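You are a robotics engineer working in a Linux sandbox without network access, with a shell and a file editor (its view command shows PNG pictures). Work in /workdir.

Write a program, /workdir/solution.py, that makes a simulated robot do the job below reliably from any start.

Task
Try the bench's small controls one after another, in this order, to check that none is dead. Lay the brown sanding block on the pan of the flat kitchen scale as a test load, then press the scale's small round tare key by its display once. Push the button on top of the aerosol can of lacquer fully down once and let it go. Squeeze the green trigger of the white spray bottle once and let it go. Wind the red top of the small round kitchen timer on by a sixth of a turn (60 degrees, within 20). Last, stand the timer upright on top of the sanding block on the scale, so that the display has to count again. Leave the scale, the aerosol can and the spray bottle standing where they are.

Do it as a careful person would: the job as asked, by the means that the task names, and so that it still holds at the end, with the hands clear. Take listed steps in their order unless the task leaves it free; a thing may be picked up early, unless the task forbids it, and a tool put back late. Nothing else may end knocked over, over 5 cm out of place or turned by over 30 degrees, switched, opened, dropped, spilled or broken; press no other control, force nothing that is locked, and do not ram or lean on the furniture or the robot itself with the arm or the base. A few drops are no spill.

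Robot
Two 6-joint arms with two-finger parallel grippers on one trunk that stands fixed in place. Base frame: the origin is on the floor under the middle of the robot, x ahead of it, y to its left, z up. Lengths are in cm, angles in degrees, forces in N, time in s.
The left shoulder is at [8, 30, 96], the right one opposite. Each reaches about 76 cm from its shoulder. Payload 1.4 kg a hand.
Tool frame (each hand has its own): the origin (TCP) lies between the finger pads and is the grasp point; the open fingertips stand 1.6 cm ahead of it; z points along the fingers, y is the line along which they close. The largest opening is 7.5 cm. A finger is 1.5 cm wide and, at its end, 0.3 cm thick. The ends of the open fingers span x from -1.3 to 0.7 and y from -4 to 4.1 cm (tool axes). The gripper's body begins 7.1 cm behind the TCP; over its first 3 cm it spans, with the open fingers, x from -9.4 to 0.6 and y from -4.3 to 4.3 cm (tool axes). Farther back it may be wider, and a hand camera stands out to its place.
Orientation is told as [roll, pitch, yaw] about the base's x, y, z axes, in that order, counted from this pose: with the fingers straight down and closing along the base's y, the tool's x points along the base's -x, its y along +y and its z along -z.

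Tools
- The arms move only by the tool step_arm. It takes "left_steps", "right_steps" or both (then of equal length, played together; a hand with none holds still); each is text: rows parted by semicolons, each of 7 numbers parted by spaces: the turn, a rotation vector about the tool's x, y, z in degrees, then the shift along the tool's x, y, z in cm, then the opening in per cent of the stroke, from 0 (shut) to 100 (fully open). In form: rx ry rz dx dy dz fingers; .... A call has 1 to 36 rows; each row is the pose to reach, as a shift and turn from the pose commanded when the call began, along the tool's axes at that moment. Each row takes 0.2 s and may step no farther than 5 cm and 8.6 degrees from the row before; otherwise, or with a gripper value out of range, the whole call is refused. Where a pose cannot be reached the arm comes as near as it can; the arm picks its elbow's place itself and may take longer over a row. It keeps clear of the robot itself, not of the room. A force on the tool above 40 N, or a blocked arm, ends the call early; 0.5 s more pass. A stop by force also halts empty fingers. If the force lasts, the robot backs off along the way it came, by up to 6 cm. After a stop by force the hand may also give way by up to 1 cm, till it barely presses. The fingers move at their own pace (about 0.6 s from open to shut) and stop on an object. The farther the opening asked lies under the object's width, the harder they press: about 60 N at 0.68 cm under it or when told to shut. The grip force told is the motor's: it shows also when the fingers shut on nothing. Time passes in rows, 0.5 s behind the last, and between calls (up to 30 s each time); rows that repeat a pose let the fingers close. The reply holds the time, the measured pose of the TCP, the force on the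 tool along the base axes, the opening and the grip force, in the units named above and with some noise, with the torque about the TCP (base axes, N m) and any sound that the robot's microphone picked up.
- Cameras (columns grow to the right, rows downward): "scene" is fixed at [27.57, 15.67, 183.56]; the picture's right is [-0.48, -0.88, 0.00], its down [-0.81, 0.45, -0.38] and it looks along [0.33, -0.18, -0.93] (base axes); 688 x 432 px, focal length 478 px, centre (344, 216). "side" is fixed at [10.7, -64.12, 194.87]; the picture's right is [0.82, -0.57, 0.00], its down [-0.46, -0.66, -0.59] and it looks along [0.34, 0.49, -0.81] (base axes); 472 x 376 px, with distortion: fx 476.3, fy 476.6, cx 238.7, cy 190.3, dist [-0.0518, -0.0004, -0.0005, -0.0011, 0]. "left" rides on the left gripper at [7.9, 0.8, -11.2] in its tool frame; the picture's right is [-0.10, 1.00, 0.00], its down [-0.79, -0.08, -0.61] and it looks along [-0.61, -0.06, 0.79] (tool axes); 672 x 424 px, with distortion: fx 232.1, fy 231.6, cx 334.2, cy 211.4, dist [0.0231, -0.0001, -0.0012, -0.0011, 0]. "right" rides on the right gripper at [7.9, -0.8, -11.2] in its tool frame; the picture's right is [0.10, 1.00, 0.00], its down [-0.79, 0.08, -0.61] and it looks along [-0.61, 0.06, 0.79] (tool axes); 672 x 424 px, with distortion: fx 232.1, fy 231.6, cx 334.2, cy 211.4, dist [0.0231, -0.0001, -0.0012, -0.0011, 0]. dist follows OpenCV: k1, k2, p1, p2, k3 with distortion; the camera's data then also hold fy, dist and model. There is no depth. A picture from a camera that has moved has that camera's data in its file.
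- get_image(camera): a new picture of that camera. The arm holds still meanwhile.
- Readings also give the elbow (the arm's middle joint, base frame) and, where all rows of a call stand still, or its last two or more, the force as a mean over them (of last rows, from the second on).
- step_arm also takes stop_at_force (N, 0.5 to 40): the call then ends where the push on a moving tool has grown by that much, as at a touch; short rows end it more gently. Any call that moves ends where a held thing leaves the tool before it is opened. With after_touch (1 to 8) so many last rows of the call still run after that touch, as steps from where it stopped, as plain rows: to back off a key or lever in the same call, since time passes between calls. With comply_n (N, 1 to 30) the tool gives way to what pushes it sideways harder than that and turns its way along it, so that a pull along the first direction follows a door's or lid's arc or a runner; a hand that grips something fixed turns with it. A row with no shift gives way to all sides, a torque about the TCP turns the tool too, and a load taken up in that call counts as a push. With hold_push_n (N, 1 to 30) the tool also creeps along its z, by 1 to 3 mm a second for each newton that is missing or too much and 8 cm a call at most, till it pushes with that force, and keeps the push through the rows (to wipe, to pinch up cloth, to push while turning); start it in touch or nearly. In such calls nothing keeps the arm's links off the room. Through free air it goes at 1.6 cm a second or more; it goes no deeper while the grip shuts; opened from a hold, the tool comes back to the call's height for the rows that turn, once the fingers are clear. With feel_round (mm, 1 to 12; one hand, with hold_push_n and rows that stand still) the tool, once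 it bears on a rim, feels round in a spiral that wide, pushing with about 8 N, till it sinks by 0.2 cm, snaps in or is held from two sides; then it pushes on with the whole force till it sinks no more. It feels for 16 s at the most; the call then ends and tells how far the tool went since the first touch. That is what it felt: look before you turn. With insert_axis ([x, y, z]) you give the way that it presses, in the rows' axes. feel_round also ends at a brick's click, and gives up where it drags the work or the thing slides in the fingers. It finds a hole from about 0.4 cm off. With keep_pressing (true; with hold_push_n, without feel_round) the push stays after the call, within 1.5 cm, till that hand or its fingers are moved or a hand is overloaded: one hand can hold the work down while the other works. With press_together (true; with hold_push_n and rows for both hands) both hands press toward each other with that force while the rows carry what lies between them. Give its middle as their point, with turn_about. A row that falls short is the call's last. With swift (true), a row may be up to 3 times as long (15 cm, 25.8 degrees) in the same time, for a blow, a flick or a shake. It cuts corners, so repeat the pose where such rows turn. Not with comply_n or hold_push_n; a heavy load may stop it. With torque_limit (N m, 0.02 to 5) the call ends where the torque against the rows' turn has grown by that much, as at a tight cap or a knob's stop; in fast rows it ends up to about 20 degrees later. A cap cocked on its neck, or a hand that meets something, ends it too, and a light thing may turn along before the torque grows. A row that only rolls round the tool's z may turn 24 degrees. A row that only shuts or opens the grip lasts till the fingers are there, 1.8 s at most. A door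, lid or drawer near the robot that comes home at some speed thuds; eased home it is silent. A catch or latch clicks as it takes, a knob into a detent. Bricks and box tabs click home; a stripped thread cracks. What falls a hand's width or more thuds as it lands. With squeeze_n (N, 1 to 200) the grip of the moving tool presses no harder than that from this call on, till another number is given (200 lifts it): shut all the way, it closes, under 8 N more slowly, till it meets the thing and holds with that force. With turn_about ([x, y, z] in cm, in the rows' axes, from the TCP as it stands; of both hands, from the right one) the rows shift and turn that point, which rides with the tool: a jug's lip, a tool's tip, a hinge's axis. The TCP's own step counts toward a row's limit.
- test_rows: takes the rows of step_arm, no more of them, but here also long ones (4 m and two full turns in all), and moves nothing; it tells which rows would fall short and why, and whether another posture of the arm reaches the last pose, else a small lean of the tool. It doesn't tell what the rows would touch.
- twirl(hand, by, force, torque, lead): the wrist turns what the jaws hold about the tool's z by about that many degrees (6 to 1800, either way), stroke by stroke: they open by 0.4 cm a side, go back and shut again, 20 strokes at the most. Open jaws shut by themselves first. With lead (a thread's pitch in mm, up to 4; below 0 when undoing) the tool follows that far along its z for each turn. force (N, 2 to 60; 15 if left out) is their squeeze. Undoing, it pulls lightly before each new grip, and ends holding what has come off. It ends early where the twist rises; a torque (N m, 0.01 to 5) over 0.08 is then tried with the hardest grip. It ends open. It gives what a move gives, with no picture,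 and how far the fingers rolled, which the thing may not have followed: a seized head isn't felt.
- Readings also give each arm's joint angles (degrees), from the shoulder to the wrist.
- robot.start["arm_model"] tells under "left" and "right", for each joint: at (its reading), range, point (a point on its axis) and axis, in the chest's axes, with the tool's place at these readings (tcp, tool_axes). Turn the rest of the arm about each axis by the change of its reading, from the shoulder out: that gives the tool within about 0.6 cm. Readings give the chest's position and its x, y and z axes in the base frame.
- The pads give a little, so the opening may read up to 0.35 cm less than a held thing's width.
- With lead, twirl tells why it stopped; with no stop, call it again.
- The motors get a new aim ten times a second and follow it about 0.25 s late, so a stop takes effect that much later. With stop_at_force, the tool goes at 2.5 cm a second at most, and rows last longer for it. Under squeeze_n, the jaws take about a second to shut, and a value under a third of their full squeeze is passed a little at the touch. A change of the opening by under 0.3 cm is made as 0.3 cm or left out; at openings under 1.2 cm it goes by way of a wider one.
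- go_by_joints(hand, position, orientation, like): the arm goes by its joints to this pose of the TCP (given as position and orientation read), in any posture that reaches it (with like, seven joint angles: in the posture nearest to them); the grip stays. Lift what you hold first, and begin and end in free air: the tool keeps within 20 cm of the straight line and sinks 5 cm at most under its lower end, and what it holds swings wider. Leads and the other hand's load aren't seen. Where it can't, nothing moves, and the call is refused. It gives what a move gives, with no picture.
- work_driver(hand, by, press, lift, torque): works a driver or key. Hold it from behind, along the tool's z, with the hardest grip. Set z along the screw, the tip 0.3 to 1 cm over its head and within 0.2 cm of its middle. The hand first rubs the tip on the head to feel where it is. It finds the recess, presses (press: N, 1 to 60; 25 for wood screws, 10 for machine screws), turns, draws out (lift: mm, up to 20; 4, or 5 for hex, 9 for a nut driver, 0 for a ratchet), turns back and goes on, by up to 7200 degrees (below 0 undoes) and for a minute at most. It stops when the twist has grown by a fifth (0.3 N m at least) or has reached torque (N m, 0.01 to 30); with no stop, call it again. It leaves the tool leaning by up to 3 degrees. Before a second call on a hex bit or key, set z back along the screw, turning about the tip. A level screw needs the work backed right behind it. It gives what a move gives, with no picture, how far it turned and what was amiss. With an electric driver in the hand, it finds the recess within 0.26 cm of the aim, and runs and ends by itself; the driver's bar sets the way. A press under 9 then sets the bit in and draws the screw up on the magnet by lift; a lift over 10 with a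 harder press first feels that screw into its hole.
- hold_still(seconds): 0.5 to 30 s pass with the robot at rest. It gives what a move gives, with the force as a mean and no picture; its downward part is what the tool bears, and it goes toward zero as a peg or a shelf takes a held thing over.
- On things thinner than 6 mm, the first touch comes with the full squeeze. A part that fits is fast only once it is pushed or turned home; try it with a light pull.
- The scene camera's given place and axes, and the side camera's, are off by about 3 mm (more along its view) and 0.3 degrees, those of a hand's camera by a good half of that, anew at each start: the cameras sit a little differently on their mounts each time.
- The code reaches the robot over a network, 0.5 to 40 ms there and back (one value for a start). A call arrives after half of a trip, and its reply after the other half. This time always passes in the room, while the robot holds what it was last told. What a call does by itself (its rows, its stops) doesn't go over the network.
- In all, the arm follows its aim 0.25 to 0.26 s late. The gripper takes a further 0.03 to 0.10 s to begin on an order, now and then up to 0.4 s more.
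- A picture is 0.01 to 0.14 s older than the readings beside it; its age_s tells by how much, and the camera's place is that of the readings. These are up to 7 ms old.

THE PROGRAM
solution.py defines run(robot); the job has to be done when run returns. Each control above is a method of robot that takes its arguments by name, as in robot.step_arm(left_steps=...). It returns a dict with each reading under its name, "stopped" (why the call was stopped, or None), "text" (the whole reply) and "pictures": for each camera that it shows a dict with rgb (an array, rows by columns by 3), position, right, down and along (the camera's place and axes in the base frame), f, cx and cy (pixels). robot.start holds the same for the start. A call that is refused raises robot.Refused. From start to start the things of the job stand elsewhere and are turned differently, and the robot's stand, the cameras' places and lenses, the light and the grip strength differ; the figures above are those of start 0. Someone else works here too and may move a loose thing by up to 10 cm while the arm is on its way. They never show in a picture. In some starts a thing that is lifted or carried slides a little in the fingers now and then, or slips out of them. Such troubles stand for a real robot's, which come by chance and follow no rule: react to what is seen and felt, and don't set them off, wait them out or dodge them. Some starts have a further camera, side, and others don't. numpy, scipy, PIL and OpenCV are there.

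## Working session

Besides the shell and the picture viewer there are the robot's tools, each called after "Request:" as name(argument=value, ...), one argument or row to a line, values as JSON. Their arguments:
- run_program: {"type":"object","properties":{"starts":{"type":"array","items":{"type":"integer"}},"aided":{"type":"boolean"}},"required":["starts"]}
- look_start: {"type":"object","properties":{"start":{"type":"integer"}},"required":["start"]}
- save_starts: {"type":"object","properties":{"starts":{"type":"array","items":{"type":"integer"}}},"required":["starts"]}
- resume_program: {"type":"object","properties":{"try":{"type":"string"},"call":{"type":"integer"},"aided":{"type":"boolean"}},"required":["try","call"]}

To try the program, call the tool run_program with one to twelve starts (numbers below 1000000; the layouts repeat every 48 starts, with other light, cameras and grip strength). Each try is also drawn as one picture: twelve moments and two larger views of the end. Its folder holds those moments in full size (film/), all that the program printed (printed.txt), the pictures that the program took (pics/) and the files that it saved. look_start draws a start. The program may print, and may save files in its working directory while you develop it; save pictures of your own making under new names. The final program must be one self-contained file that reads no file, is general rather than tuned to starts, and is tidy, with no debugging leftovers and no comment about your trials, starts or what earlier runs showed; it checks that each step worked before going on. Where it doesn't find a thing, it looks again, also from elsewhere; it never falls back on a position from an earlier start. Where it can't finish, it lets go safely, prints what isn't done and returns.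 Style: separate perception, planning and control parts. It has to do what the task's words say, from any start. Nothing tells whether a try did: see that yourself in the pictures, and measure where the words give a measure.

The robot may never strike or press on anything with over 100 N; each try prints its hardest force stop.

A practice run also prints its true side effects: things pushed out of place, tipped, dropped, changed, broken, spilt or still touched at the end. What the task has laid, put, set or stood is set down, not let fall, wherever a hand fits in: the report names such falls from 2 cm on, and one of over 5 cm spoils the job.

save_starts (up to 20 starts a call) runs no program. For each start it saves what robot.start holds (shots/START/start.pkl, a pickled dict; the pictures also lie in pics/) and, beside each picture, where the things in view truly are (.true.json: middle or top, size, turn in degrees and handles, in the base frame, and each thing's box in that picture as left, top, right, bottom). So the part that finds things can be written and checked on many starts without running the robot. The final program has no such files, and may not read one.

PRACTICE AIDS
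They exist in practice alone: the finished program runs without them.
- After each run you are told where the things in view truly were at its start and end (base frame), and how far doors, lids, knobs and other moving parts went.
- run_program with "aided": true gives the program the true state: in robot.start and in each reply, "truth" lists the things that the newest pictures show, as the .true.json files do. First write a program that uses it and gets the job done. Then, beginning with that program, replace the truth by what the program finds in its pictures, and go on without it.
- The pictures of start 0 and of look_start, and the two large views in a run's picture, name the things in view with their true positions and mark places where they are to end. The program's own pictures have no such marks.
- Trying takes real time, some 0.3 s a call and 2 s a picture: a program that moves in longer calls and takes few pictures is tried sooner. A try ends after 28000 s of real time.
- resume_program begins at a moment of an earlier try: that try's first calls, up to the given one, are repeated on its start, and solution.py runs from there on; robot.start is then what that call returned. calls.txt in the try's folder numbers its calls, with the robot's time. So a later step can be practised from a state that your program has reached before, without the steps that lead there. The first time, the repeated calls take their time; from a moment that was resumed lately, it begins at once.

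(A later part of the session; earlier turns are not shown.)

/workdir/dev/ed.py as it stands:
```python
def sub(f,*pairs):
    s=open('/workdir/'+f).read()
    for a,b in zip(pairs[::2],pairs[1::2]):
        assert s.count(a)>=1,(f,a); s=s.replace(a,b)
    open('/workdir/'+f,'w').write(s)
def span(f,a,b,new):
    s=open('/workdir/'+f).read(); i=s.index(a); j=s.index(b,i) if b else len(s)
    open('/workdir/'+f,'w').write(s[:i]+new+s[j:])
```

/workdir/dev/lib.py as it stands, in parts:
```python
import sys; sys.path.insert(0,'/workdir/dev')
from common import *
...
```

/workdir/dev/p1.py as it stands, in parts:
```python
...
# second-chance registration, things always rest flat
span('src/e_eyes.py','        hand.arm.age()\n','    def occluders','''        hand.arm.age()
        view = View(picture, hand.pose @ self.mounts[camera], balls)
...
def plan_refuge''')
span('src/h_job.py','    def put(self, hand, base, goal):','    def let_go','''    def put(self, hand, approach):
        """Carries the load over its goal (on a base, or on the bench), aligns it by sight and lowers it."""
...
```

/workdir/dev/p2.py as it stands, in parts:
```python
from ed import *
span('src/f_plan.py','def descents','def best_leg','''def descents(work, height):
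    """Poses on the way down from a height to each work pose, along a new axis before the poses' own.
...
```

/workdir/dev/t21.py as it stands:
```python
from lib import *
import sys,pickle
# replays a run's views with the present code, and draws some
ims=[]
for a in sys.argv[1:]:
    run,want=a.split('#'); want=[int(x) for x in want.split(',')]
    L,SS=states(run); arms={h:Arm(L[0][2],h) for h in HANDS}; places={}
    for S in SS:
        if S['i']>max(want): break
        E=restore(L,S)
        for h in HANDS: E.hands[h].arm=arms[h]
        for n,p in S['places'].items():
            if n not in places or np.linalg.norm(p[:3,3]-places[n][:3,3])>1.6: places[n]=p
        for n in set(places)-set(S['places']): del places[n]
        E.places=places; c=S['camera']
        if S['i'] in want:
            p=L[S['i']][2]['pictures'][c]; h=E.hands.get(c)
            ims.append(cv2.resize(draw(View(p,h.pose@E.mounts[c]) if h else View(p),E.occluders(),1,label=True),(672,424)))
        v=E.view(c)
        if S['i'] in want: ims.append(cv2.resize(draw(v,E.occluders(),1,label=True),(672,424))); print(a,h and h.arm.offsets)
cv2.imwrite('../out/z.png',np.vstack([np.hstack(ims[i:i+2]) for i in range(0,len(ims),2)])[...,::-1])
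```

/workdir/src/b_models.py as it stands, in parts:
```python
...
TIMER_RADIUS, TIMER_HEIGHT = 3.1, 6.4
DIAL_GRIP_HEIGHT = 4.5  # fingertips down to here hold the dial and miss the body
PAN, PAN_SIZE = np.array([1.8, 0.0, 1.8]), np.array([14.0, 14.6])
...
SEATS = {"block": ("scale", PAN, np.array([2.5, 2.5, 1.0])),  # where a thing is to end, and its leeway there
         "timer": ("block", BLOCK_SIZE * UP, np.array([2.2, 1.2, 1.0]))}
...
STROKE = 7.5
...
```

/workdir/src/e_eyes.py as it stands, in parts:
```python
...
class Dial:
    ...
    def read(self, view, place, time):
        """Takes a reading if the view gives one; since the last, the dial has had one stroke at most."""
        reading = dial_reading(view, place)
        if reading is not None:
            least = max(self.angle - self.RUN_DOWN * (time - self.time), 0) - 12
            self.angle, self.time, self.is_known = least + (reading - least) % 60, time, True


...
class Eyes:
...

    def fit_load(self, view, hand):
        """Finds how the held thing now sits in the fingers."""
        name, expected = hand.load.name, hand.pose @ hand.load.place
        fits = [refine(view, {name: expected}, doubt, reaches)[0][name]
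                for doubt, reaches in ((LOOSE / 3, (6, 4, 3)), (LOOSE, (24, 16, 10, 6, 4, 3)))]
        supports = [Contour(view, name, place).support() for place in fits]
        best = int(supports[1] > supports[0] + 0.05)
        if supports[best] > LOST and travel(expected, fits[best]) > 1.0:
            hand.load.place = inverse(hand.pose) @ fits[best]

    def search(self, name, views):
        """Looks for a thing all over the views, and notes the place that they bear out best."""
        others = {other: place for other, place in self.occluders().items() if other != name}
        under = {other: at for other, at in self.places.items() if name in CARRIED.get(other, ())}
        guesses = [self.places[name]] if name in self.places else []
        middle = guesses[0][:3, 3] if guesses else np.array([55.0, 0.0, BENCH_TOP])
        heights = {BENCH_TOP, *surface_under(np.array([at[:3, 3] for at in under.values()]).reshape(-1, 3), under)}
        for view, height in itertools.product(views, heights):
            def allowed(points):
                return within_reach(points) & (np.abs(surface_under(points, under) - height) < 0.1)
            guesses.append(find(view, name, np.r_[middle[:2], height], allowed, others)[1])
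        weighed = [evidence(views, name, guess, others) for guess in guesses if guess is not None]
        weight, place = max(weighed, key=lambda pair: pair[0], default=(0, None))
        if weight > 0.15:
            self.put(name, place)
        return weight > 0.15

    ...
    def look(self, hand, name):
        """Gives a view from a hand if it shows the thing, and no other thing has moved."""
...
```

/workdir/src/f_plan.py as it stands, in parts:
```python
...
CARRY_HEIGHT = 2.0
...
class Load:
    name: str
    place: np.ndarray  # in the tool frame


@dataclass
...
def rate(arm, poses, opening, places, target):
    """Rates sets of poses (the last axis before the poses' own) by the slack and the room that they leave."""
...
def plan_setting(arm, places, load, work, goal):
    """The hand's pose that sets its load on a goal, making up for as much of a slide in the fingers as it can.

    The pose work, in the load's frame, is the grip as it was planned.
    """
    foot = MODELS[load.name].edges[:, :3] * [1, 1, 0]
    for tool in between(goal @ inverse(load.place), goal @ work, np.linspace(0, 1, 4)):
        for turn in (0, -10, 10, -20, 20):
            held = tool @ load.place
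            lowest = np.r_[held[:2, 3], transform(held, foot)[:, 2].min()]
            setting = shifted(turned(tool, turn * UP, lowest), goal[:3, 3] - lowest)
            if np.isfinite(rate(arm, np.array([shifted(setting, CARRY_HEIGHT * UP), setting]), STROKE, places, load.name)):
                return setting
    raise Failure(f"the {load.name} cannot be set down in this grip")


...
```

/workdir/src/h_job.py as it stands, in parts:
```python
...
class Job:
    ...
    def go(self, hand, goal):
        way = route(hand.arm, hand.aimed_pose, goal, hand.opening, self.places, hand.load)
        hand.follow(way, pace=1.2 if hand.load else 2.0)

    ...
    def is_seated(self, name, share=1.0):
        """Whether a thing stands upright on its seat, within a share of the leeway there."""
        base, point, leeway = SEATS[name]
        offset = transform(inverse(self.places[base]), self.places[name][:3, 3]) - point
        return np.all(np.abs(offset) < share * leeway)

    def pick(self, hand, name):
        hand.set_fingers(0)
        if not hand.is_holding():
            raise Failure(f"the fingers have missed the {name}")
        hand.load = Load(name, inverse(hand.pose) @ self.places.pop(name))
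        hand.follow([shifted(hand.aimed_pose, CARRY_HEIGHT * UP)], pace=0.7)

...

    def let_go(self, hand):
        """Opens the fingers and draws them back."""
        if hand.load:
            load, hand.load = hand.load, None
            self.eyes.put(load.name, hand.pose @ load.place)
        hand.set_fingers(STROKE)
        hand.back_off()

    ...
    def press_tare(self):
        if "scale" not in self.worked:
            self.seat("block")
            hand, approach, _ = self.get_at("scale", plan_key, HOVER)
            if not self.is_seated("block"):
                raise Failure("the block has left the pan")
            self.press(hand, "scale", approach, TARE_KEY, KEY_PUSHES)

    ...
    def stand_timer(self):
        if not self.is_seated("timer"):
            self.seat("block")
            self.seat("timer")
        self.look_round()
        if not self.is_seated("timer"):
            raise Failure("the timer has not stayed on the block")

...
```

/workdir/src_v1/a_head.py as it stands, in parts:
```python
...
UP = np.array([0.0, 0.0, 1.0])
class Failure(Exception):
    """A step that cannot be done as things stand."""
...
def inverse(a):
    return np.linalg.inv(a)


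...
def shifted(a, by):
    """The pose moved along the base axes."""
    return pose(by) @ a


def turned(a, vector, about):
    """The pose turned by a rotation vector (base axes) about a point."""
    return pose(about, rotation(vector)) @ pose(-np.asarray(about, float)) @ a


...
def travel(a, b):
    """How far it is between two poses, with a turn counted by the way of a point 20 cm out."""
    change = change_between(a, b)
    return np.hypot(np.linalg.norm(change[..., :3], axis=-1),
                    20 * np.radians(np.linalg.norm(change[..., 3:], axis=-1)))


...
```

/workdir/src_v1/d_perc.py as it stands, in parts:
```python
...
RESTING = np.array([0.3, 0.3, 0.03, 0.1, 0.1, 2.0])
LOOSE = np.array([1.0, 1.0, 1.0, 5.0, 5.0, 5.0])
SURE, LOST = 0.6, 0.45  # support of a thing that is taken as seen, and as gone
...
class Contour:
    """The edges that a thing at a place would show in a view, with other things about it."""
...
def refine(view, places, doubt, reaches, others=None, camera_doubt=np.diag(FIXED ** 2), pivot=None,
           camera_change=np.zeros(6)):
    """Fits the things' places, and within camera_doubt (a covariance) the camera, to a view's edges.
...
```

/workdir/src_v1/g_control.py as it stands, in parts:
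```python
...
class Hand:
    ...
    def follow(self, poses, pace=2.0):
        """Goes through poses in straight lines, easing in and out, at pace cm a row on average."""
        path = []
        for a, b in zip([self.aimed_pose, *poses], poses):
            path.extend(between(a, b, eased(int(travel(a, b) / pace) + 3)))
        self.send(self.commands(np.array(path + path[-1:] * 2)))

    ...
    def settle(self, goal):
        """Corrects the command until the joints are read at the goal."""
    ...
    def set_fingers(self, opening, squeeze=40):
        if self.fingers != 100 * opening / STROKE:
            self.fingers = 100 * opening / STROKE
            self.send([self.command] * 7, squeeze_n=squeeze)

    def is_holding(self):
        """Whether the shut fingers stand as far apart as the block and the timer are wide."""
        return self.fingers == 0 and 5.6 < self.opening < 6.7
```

```bash
cd /workdir/runs; ls 025_start6 025_start6/film | head -40; cat 025_start6/printed.txt; awk -v a=104 -v b=112 '{n=substr($2,2)+0} n>=a&&n<=b' 025_start6/out.txt | cut -c1-220; tail -5 025_start6/calls.txt | cut -c1-200; awk -v a=22 -v b=27 '{n=substr($2,2)+0} n>=a&&n<=b' 025_start21/out.txt | cut -c1-220
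```

```text
025_start6:
calls.txt
film
film.png
log.pkl
out.txt
pics
printed.txt
solution.py
states.pkl

025_start6/film:
00_0s.png
01_13s.png
02_27s.png
03_45s.png
04_59s.png
05_94s.png
06_113s.png
07_143s.png
08_172s.png
09_208s.png
10_258s.png
11_285s.png
All steps are done. The dial was read at 65 degrees.
224.6 #104 settle [ 0.   -0.04  0.27 -0.14 -0.12  0.06]
224.6 #105 view left sc0.96 ti0.72 ca0.59 bo0.56 bl0.90 d=[-0.  -0.   0.1  0.1 -0.1  0. ]
224.6 #105 look ok ti(61.0,15.4,80.0|0)  T bl[57.4, -4.9, 83.3]|-20,0 ti[61.0, 16.3, 81.7]|-85,0 65.3 -0.0 -0.0 -0.0
227.4 #106 set_fingers (0,) 6.08 T bl[57.4, -4.9, 83.3]|-20,0 ti[60.9, 16.2, 81.7]|-85,0 65.3 -0.0 -0.0 -0.0
229.4 #107 follow l 1 (60.9,15.4,85.4 az-39 t40) lag [ 0.   0.1 -0.5  0.1  0.7  0.2]
232.0 #108 STOP stopped in row 10 (left hand): the held thing left the tool; the commanded pose is now the measured one
232.7 #109 TROUBLE Failure('the left arm was stopped (stopped in row 10 (left hand): the held thing left the tool; the commanded pose is now the measured one)') bl[57.4, -4.9, 83.3]|-20,0 ti[60.6, 11.4, 81.7]|-95,0 65.0 
235.8 #110 set_fingers (7.5,) 7.47 T bl[57.4, -4.9, 83.3]|-20,0 ti[60.6, 11.4, 81.7]|-95,0 64.7 -0.0 -0.0 -0.0
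239.2 #111 follow l 2 (58.6,13.5,97.4 az-38 t41) lag [-0.1  0.2 -0.6  0.2  0.7 -0. ]
244.3 #112 follow l 1 (32.0,36.0,108.0 az-22 t43) lag [-0.   0.1  0.2  0.  -0.5 -0. ]
244.3 #112 set_fingers (7.5,) 7.49 T bl[57.4, -4.9, 83.3]|-20,0 ti[60.6, 11.4, 81.7]|-95,0 63.9 -0.0 -0.0 -0.0
131 283.9 s step_arm
132 284.0 s get_image
133 284.4 s get_image
134 284.9 s get_image
135 285.4 s get_image
 37.5 #22 settle [ 0.13 -0.06 -0.01  0.03 -0.22 -0.  ]
 37.5 #23 view right sc0.91 bl0.90 ti0.79 st0.67 d=[-0.2 -0.  -0.1 -0.1  0.4  0.2]
 37.5 #23 look ok bl(42.4,13.6,80.0|88)  T bl[43.0, 14.0, 81.5]|-90,0 ti[59.2, 27.6, 81.7]|-100,0 0.0 -0.0 -0.0 -0.0
 40.1 #24 set_fingers (0,) 6.12 T bl[43.1, 14.0, 81.5]|-90,0 ti[59.2, 27.6, 81.7]|-100,0 0.0 -0.0 -0.0 -0.0
 42.2 #25 STOP stopped in row 6 (right hand): the held thing left the tool; the commanded pose is now the measured one
 42.9 #26 TROUBLE Failure('the right arm was stopped (stopped in row 6 (right hand): the held thing left the tool; the commanded pose is now the measured one)') bl[42.9, 14.3, 81.5]|-89,0 ti[59.2, 27.6, 81.7]|-100,0 0.0 
 42.9 #26 set_fingers (7.5,) 7.50 T bl[42.9, 14.3, 81.5]|-89,0 ti[59.2, 27.6, 81.7]|-100,0 0.0 -0.0 -0.0 -0.0
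 45.2 #27 set_fingers (7.5,) 7.49 T bl[42.9, 14.3, 81.5]|-89,0 ti[59.2, 27.6, 81.7]|-100,0 0.0 -0.0 -0.0 -0.0
```

```bash
cd /workdir/runs; awk -v a=128 -v b=142 '{n=substr($2,2)+0} n>=a&&n<=b' 030_start30/out.txt | cut -c1-200; python3 - <<'E'
import re,glob
for d in sorted(glob.glob('026_start*')+glob.glob('030_start*')):
    lines=open(d+'/out.txt').read().split('\n'); out=[]
    for i,l in enumerate(lines):
        m=re.search(r'twist \((.*?)\) .*ti\[.*?\]\|(-?\d+),(\d+) (-?[\d.]+)',l)
        if not m: continue
        args=[float(x) for x in re.findall(r'-?\d+\.?\d*',m.group(1).replace('np.float64',''))]
        if args[1]<0: continue
        p=re.search(r'set_fingers \(0,\) ([\d.]+) .*ti\[.*?\]\|(-?\d+),(\d+) (-?[\d.]+)',lines[i-1])
        if not p: continue
        s=[x for x in lines[max(0,i-8):i] if 'settle' in x][-1]; dz=float(re.findall(r'-?\d+\.?\d*',s.split('settle')[1])[2])
        out.append('dz%.1f o%s %d>%d b%d'%(dz,p.group(1),args[0],float(m.group(4))-float(p.group(4)),(int(m.group(2))-int(p.group(2))+180)%360-180))
    print(d[-11:],' | '.join(out))
E
```

```text
269.7 #128 follow l 1 (67.1,12.9,85.8 az14 t45) lag [ 0.2 -0.1  0.5 -0.1 -0.7 -0.1]
275.0 #132 settle [ 0.02 -0.06 -0.15  0.24 -0.01  0.04]
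275.0 #133 view left ti0.88 d=[ 0.  -0.  -0.2  0.1 -0.   0. ]
275.0 #133 look ok ti(67.2,13.0,80.0|0)  T bl[52.0, -4.8, 83.3]|0,0 ti[67.0, 13.0, 81.7]|-47,0 32.3 -0.0 -0.0 -0.0
280.5 #137 settle [ 0.25 -0.07  0.44 -0.08 -0.82  0.19]
280.5 #138 view left ti0.87 d=[-0.2 -0.1 -0.  -0.1  0.5 -0.3]
280.5 #138 look ok ti(67.2,13.0,80.0|0)  T bl[52.0, -4.8, 83.3]|0,0 ti[67.0, 13.0, 81.7]|-47,0 31.7 -0.0 -0.0 -0.0
280.5 #138 dial 31.0 bl[52.0, -4.8, 83.3]|0,0 ti[67.0, 13.0, 81.7]|-47,0 31.7 -0.0 -0.0 -0.0
283.6 #139 set_fingers (0,) 5.43 T bl[52.0, -4.8, 83.3]|0,0 ti[67.2, 12.8, 82.0]|-51,5 32.1 -0.0 -0.0 -0.0
283.6 #139 TROUBLE Failure('the fingers have missed the dial') bl[52.0, -4.8, 83.3]|0,0 ti[67.2, 12.8, 82.0]|-51,5 32.1 -0.0 -0.0 -0.0
285.8 #140 set_fingers (7.5,) 7.50 T bl[52.0, -4.8, 83.3]|0,0 ti[67.5, 12.8, 81.7]|-51,0 31.7 -0.0 -0.0 -0.0
288.9 #141 follow l 2 (67.3,13.0,90.2 az14 t52) lag [-0.1  0.1 -0.7  0.   0.7 -0.1]
295.1 #142 follow l 1 (32.0,36.0,108.0 az-22 t43) lag [ 0.1  0.1  0.1  0.3 -0.3  0.2]
295.1 #142 set_fingers (7.5,) 7.48 T bl[52.0, -4.8, 83.3]|0,0 ti[67.5, 12.8, 81.7]|-51,0 30.8 -0.0 -0.0 -0.0
026_start11 dz0.1 o6.08 35>34 b0 | dz-0.0 o6.03 35>34 b0
026_start21 dz-0.0 o6.03 35>34 b0 | dz-0.0 o6.06 35>34 b-1
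026_start23 dz-0.1 o6.08 35>36 b0 | dz-0.2 o6.10 32>31 b-1
026_start24 dz-0.0 o6.04 35>34 b0 | dz-0.2 o6.07 35>34 b-1
026_start25 dz0.1 o6.06 35>34 b0 | dz0.1 o6.09 35>34 b-1
026_start26 dz-0.1 o6.06 35>34 b0 | dz-0.1 o6.06 35>34 b0
026_start27 dz-0.0 o6.09 35>34 b0 | dz-0.2 o6.09 35>34 b-1
026_start28 dz0.3 o6.05 35>34 b-1 | dz0.0 o6.07 35>34 b-1
030_start24 dz0.2 o6.04 35>34 b-1 | dz0.1 o6.04 35>34 b0
030_start29 dz-0.0 o6.08 35>34 b-1 | dz-0.1 o6.10 35>34 b0
030_start30 dz0.1 o6.05 35>34 b0 | dz0.1 o6.08 35>34 b0
030_start31 dz-0.2 o6.08 35>34 b0 | dz0.3 o6.05 34>33 b-1
030_start32 dz-0.2 o6.08 35>34 b0 | dz-0.0 o6.08 35>33 b-1
030_start33 dz-0.0 o6.07 35>34 b0 | dz0.1 o6.09 33>32 b0
030_start34 dz0.3 o6.04 35>34 b0 | dz0.1 o6.08 34>31 b-2
030_start35 dz-0.1 o6.05 35>33 b-2 | dz-0.1 o6.09 34>32 b-2
030_start36 dz-0.1 o6.05 35>34 b-1 | dz-0.1 o6.08 34>33 b0
030_start37 dz0.2 o6.04 30>30 b0 | dz0.2 o5.97 25>25 b0 | dz-0.1 o6.04 19>17 b-2
030_start38 dz-0.1 o6.08 30>29 b-1 | dz0.1 o6.08 30>28 b-1 | dz-0.1 o6.08 13>12 b0
030_start39 dz0.0 o6.07 35>35 b0 | dz-0.0 o6.07 31>29 b-1
```

```bash
cd /workdir/dev; cat ed.py; cat > /tmp/e1.py <<'E'
import sys; sys.path.insert(0,'/workdir/dev')
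from ed import *
span('src/e_eyes.py','    def fit_load(self, view, hand):','    def search(self, name, views):','''    def fit_load(self, view, hand):
        """Finds how far the held thing has slid down between the fingers, and tipped about them."""
        load, tool, fits = hand.load, hand.pose, []
        for slide, tip in itertools.product(np.arange(0, 4, 0.7), (0, -12, 12)):
            guess = turned(shifted(tool @ load.place, -slide * UP), tip * tool[:3, 1], tool[:3, 3])
            place = refine(view, {load.name: guess}, HELD, (10, 6, 4, 3))[0][load.name]
            doubt = 0.15 * (slide > 0) + 0.012 * abs(tip)
            fits.append((Contour(view, load.name, place).support() - doubt, place))
        support, place = max(fits, key=lambda fit: fit[0])
        if support > 0.3 and travel(tool @ load.place, place) > 1.2:
            load.place, load.has_slid = inverse(tool) @ place, True

''')
sub('src/d_perc.py','LOOSE = np.array([1.0, 1.0, 1.0, 5.0, 5.0, 5.0])','HELD = np.array([0.3, 0.3, 0.3, 1.5, 1.5, 1.5])')
sub('src/f_plan.py','''    place: np.ndarray  # in the tool frame
''','''    place: np.ndarray  # in the tool frame
    has_slid: bool = False
''')
sub('src/b_models.py','DIAL_GRIP_HEIGHT = 4.5','DIAL_GRIP_HEIGHT = 4.3')
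E
grep -n LOOSE /workdir/src/*.py; python3 /tmp/e1.py; sed -n '/def fit_load/,/def search/p' ../src/e_eyes.py
```

```text
def sub(f,*pairs):
    s=open('/workdir/'+f).read()
    for a,b in zip(pairs[::2],pairs[1::2]):
        assert s.count(a)>=1,(f,a); s=s.replace(a,b)
    open('/workdir/'+f,'w').write(s)
def span(f,a,b,new):
    s=open('/workdir/'+f).read(); i=s.index(a); j=s.index(b,i) if b else len(s)
    open('/workdir/'+f,'w').write(s[:i]+new+s[j:])
/workdir/src/d_perc.py:8:LOOSE = np.array([1.0, 1.0, 1.0, 5.0, 5.0, 5.0])
/workdir/src/e_eyes.py:137:                for doubt, reaches in ((LOOSE / 3, (6, 4, 3)), (LOOSE, (24, 16, 10, 6, 4, 3)))]
    def fit_load(self, view, hand):
        """Finds how far the held thing has slid down between the fingers, and tipped about them."""
        load, tool, fits = hand.load, hand.pose, []
        for slide, tip in itertools.product(np.arange(0, 4, 0.7), (0, -12, 12)):
            guess = turned(shifted(tool @ load.place, -slide * UP), tip * tool[:3, 1], tool[:3, 3])
            place = refine(view, {load.name: guess}, HELD, (10, 6, 4, 3))[0][load.name]
            doubt = 0.15 * (slide > 0) + 0.012 * abs(tip)
            fits.append((Contour(view, load.name, place).support() - doubt, place))
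        support, place = max(fits, key=lambda fit: fit[0])
        if support > 0.3 and travel(tool @ load.place, place) > 1.2:
            load.place, load.has_slid = inverse(tool) @ place, True

    def search(self, name, views):
```

```bash
cd /workdir/dev; cat > /tmp/e2.py <<'E'
import sys; sys.path.insert(0,'/workdir/dev')
from ed import *
span('src/h_job.py','    def pick(self, hand, name):','    def let_go(self, hand):','''    def check_load(self, hand, name=None):
        """Looks at the load, and at the named thing. Gives whether that and the others are where they were."""
        seen = self.eyes.look(hand, name)
        if not hand.is_holding():
            raise Failure(f"the {hand.load.name} has slipped out")
        return seen is not None

    def pick(self, hand, name):
        hand.set_fingers(0)
        if not hand.is_holding():
            raise Failure(f"the fingers have missed the {name}")
        hand.load = Load(name, inverse(hand.pose) @ self.places.pop(name))
        hand.follow([shifted(hand.aimed_pose, CARRY_HEIGHT * UP)], pace=0.7)
        self.check_load(hand)
        if hand.load.has_slid:
            raise Failure(f"the {name} needs a new grip")

    def put(self, hand, approach):
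        """Carries the load over its goal (on a base, or on the bench), aligns it by sight and lowers it."""
        def tool(height):
            goal = self.places[approach.base] @ approach.goal if approach.base else approach.goal
            return shifted(plan_setting(hand.arm, self.places, hand.load, approach.work, goal), height * UP)

        for _ in range(5):
            self.go(hand, tool(CARRY_HEIGHT))
            hand.settle(tool(CARRY_HEIGHT))
            seen = self.check_load(hand, approach.base)
            if approach.base in SEATS:
                self.check_seat(approach.base)
            if seen and travel(hand.pose, tool(CARRY_HEIGHT)) < 1.2:
                hand.follow([tool(1.0), tool(-0.4)], pace=0.4)
                return
        raise Failure(f"cannot align the {hand.load.name}")

''')
sub('src/h_job.py','''        return np.all(np.abs(offset) < share * leeway)
''','''        return np.all(np.abs(offset) < share * leeway)

    def check_seat(self, name):
        if not self.is_seated(name, 1.2):
            raise Failure(f"the {name} has not stayed on the {SEATS[name][0]}")
''','''            if not self.is_seated("block"):
                raise Failure("the block has left the pan")
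''','''            self.check_seat("block")
''','''        if not self.is_seated("timer"):
            raise Failure("the timer has not stayed on the block")
''','''        self.check_seat("block")
        self.check_seat("timer")
''')
sub('src/f_plan.py','''            if np.isfinite(rate(arm, np.array([shifted(setting, CARRY_HEIGHT * UP), setting]), STROKE, places, load.name)):
''','''            poses = np.array([shifted(setting, CARRY_HEIGHT * UP), setting])
            if np.isfinite(rate(arm, poses, STROKE, places, load.name)):
''')
E
python3 /tmp/e2.py; export OMP_NUM_THREADS=1; python3 t21.py '30:35#109' '26:28#107' '25:11#25' | tail -3; python3 t4.py 2>&1 | tail -4 | cut -c1-200; cd ..; python3 dev/build.py abcdefgh dev/wrap.py
```

```text
30:35#109 [-0.03  0.08  0.11  1.08  1.67 -3.66]
26:28#107 [-0.05  0.34  0.34 -3.6   1.32  0.63]
25:11#25 [-0.28  0.47 -0.2   0.42 -0.02 -5.89]
44 | B(43,14,-89) r r2.4 az90 t35 off0.0>-90 | s r r2.9 az0 t25 | c l r3.0 az-40 t87 | b r r1.8 az0 t85 | W l r2.6 az-5 t35 60 | T l r2.9 az-20 t30 z3.5 1s
45 | B(48,9,-89) r r2.3 az90 t40 off0.0>-100 | s r r3.0 az0 t25 | c r r2.9 az-15 t87 | b r r2.3 az0 t94 | W l r2.2 az12 t60 60 | T l r2.3 az-28 t55 z4.2 1s
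46 | B(50,20,-1) l r2.5 az0 t30 off0.0>0 | s r r2.9 az0 t25 | c l r3.0 az-34 t87 | b l r2.4 az0 t103 | W l r2.5 az31 t45 60 | T l r2.7 az1 t40 z3.4 0s
47 | B(48,9,-89) r r2.3 az90 t40 off0.0>-100 | s r r3.0 az0 t25 | c r r2.9 az-15 t87 | b r r2.3 az0 t94 | W l r2.3 az18 t55 60 | T l r2.4 az-6 t50 z3.3 0s
1752 lines
```

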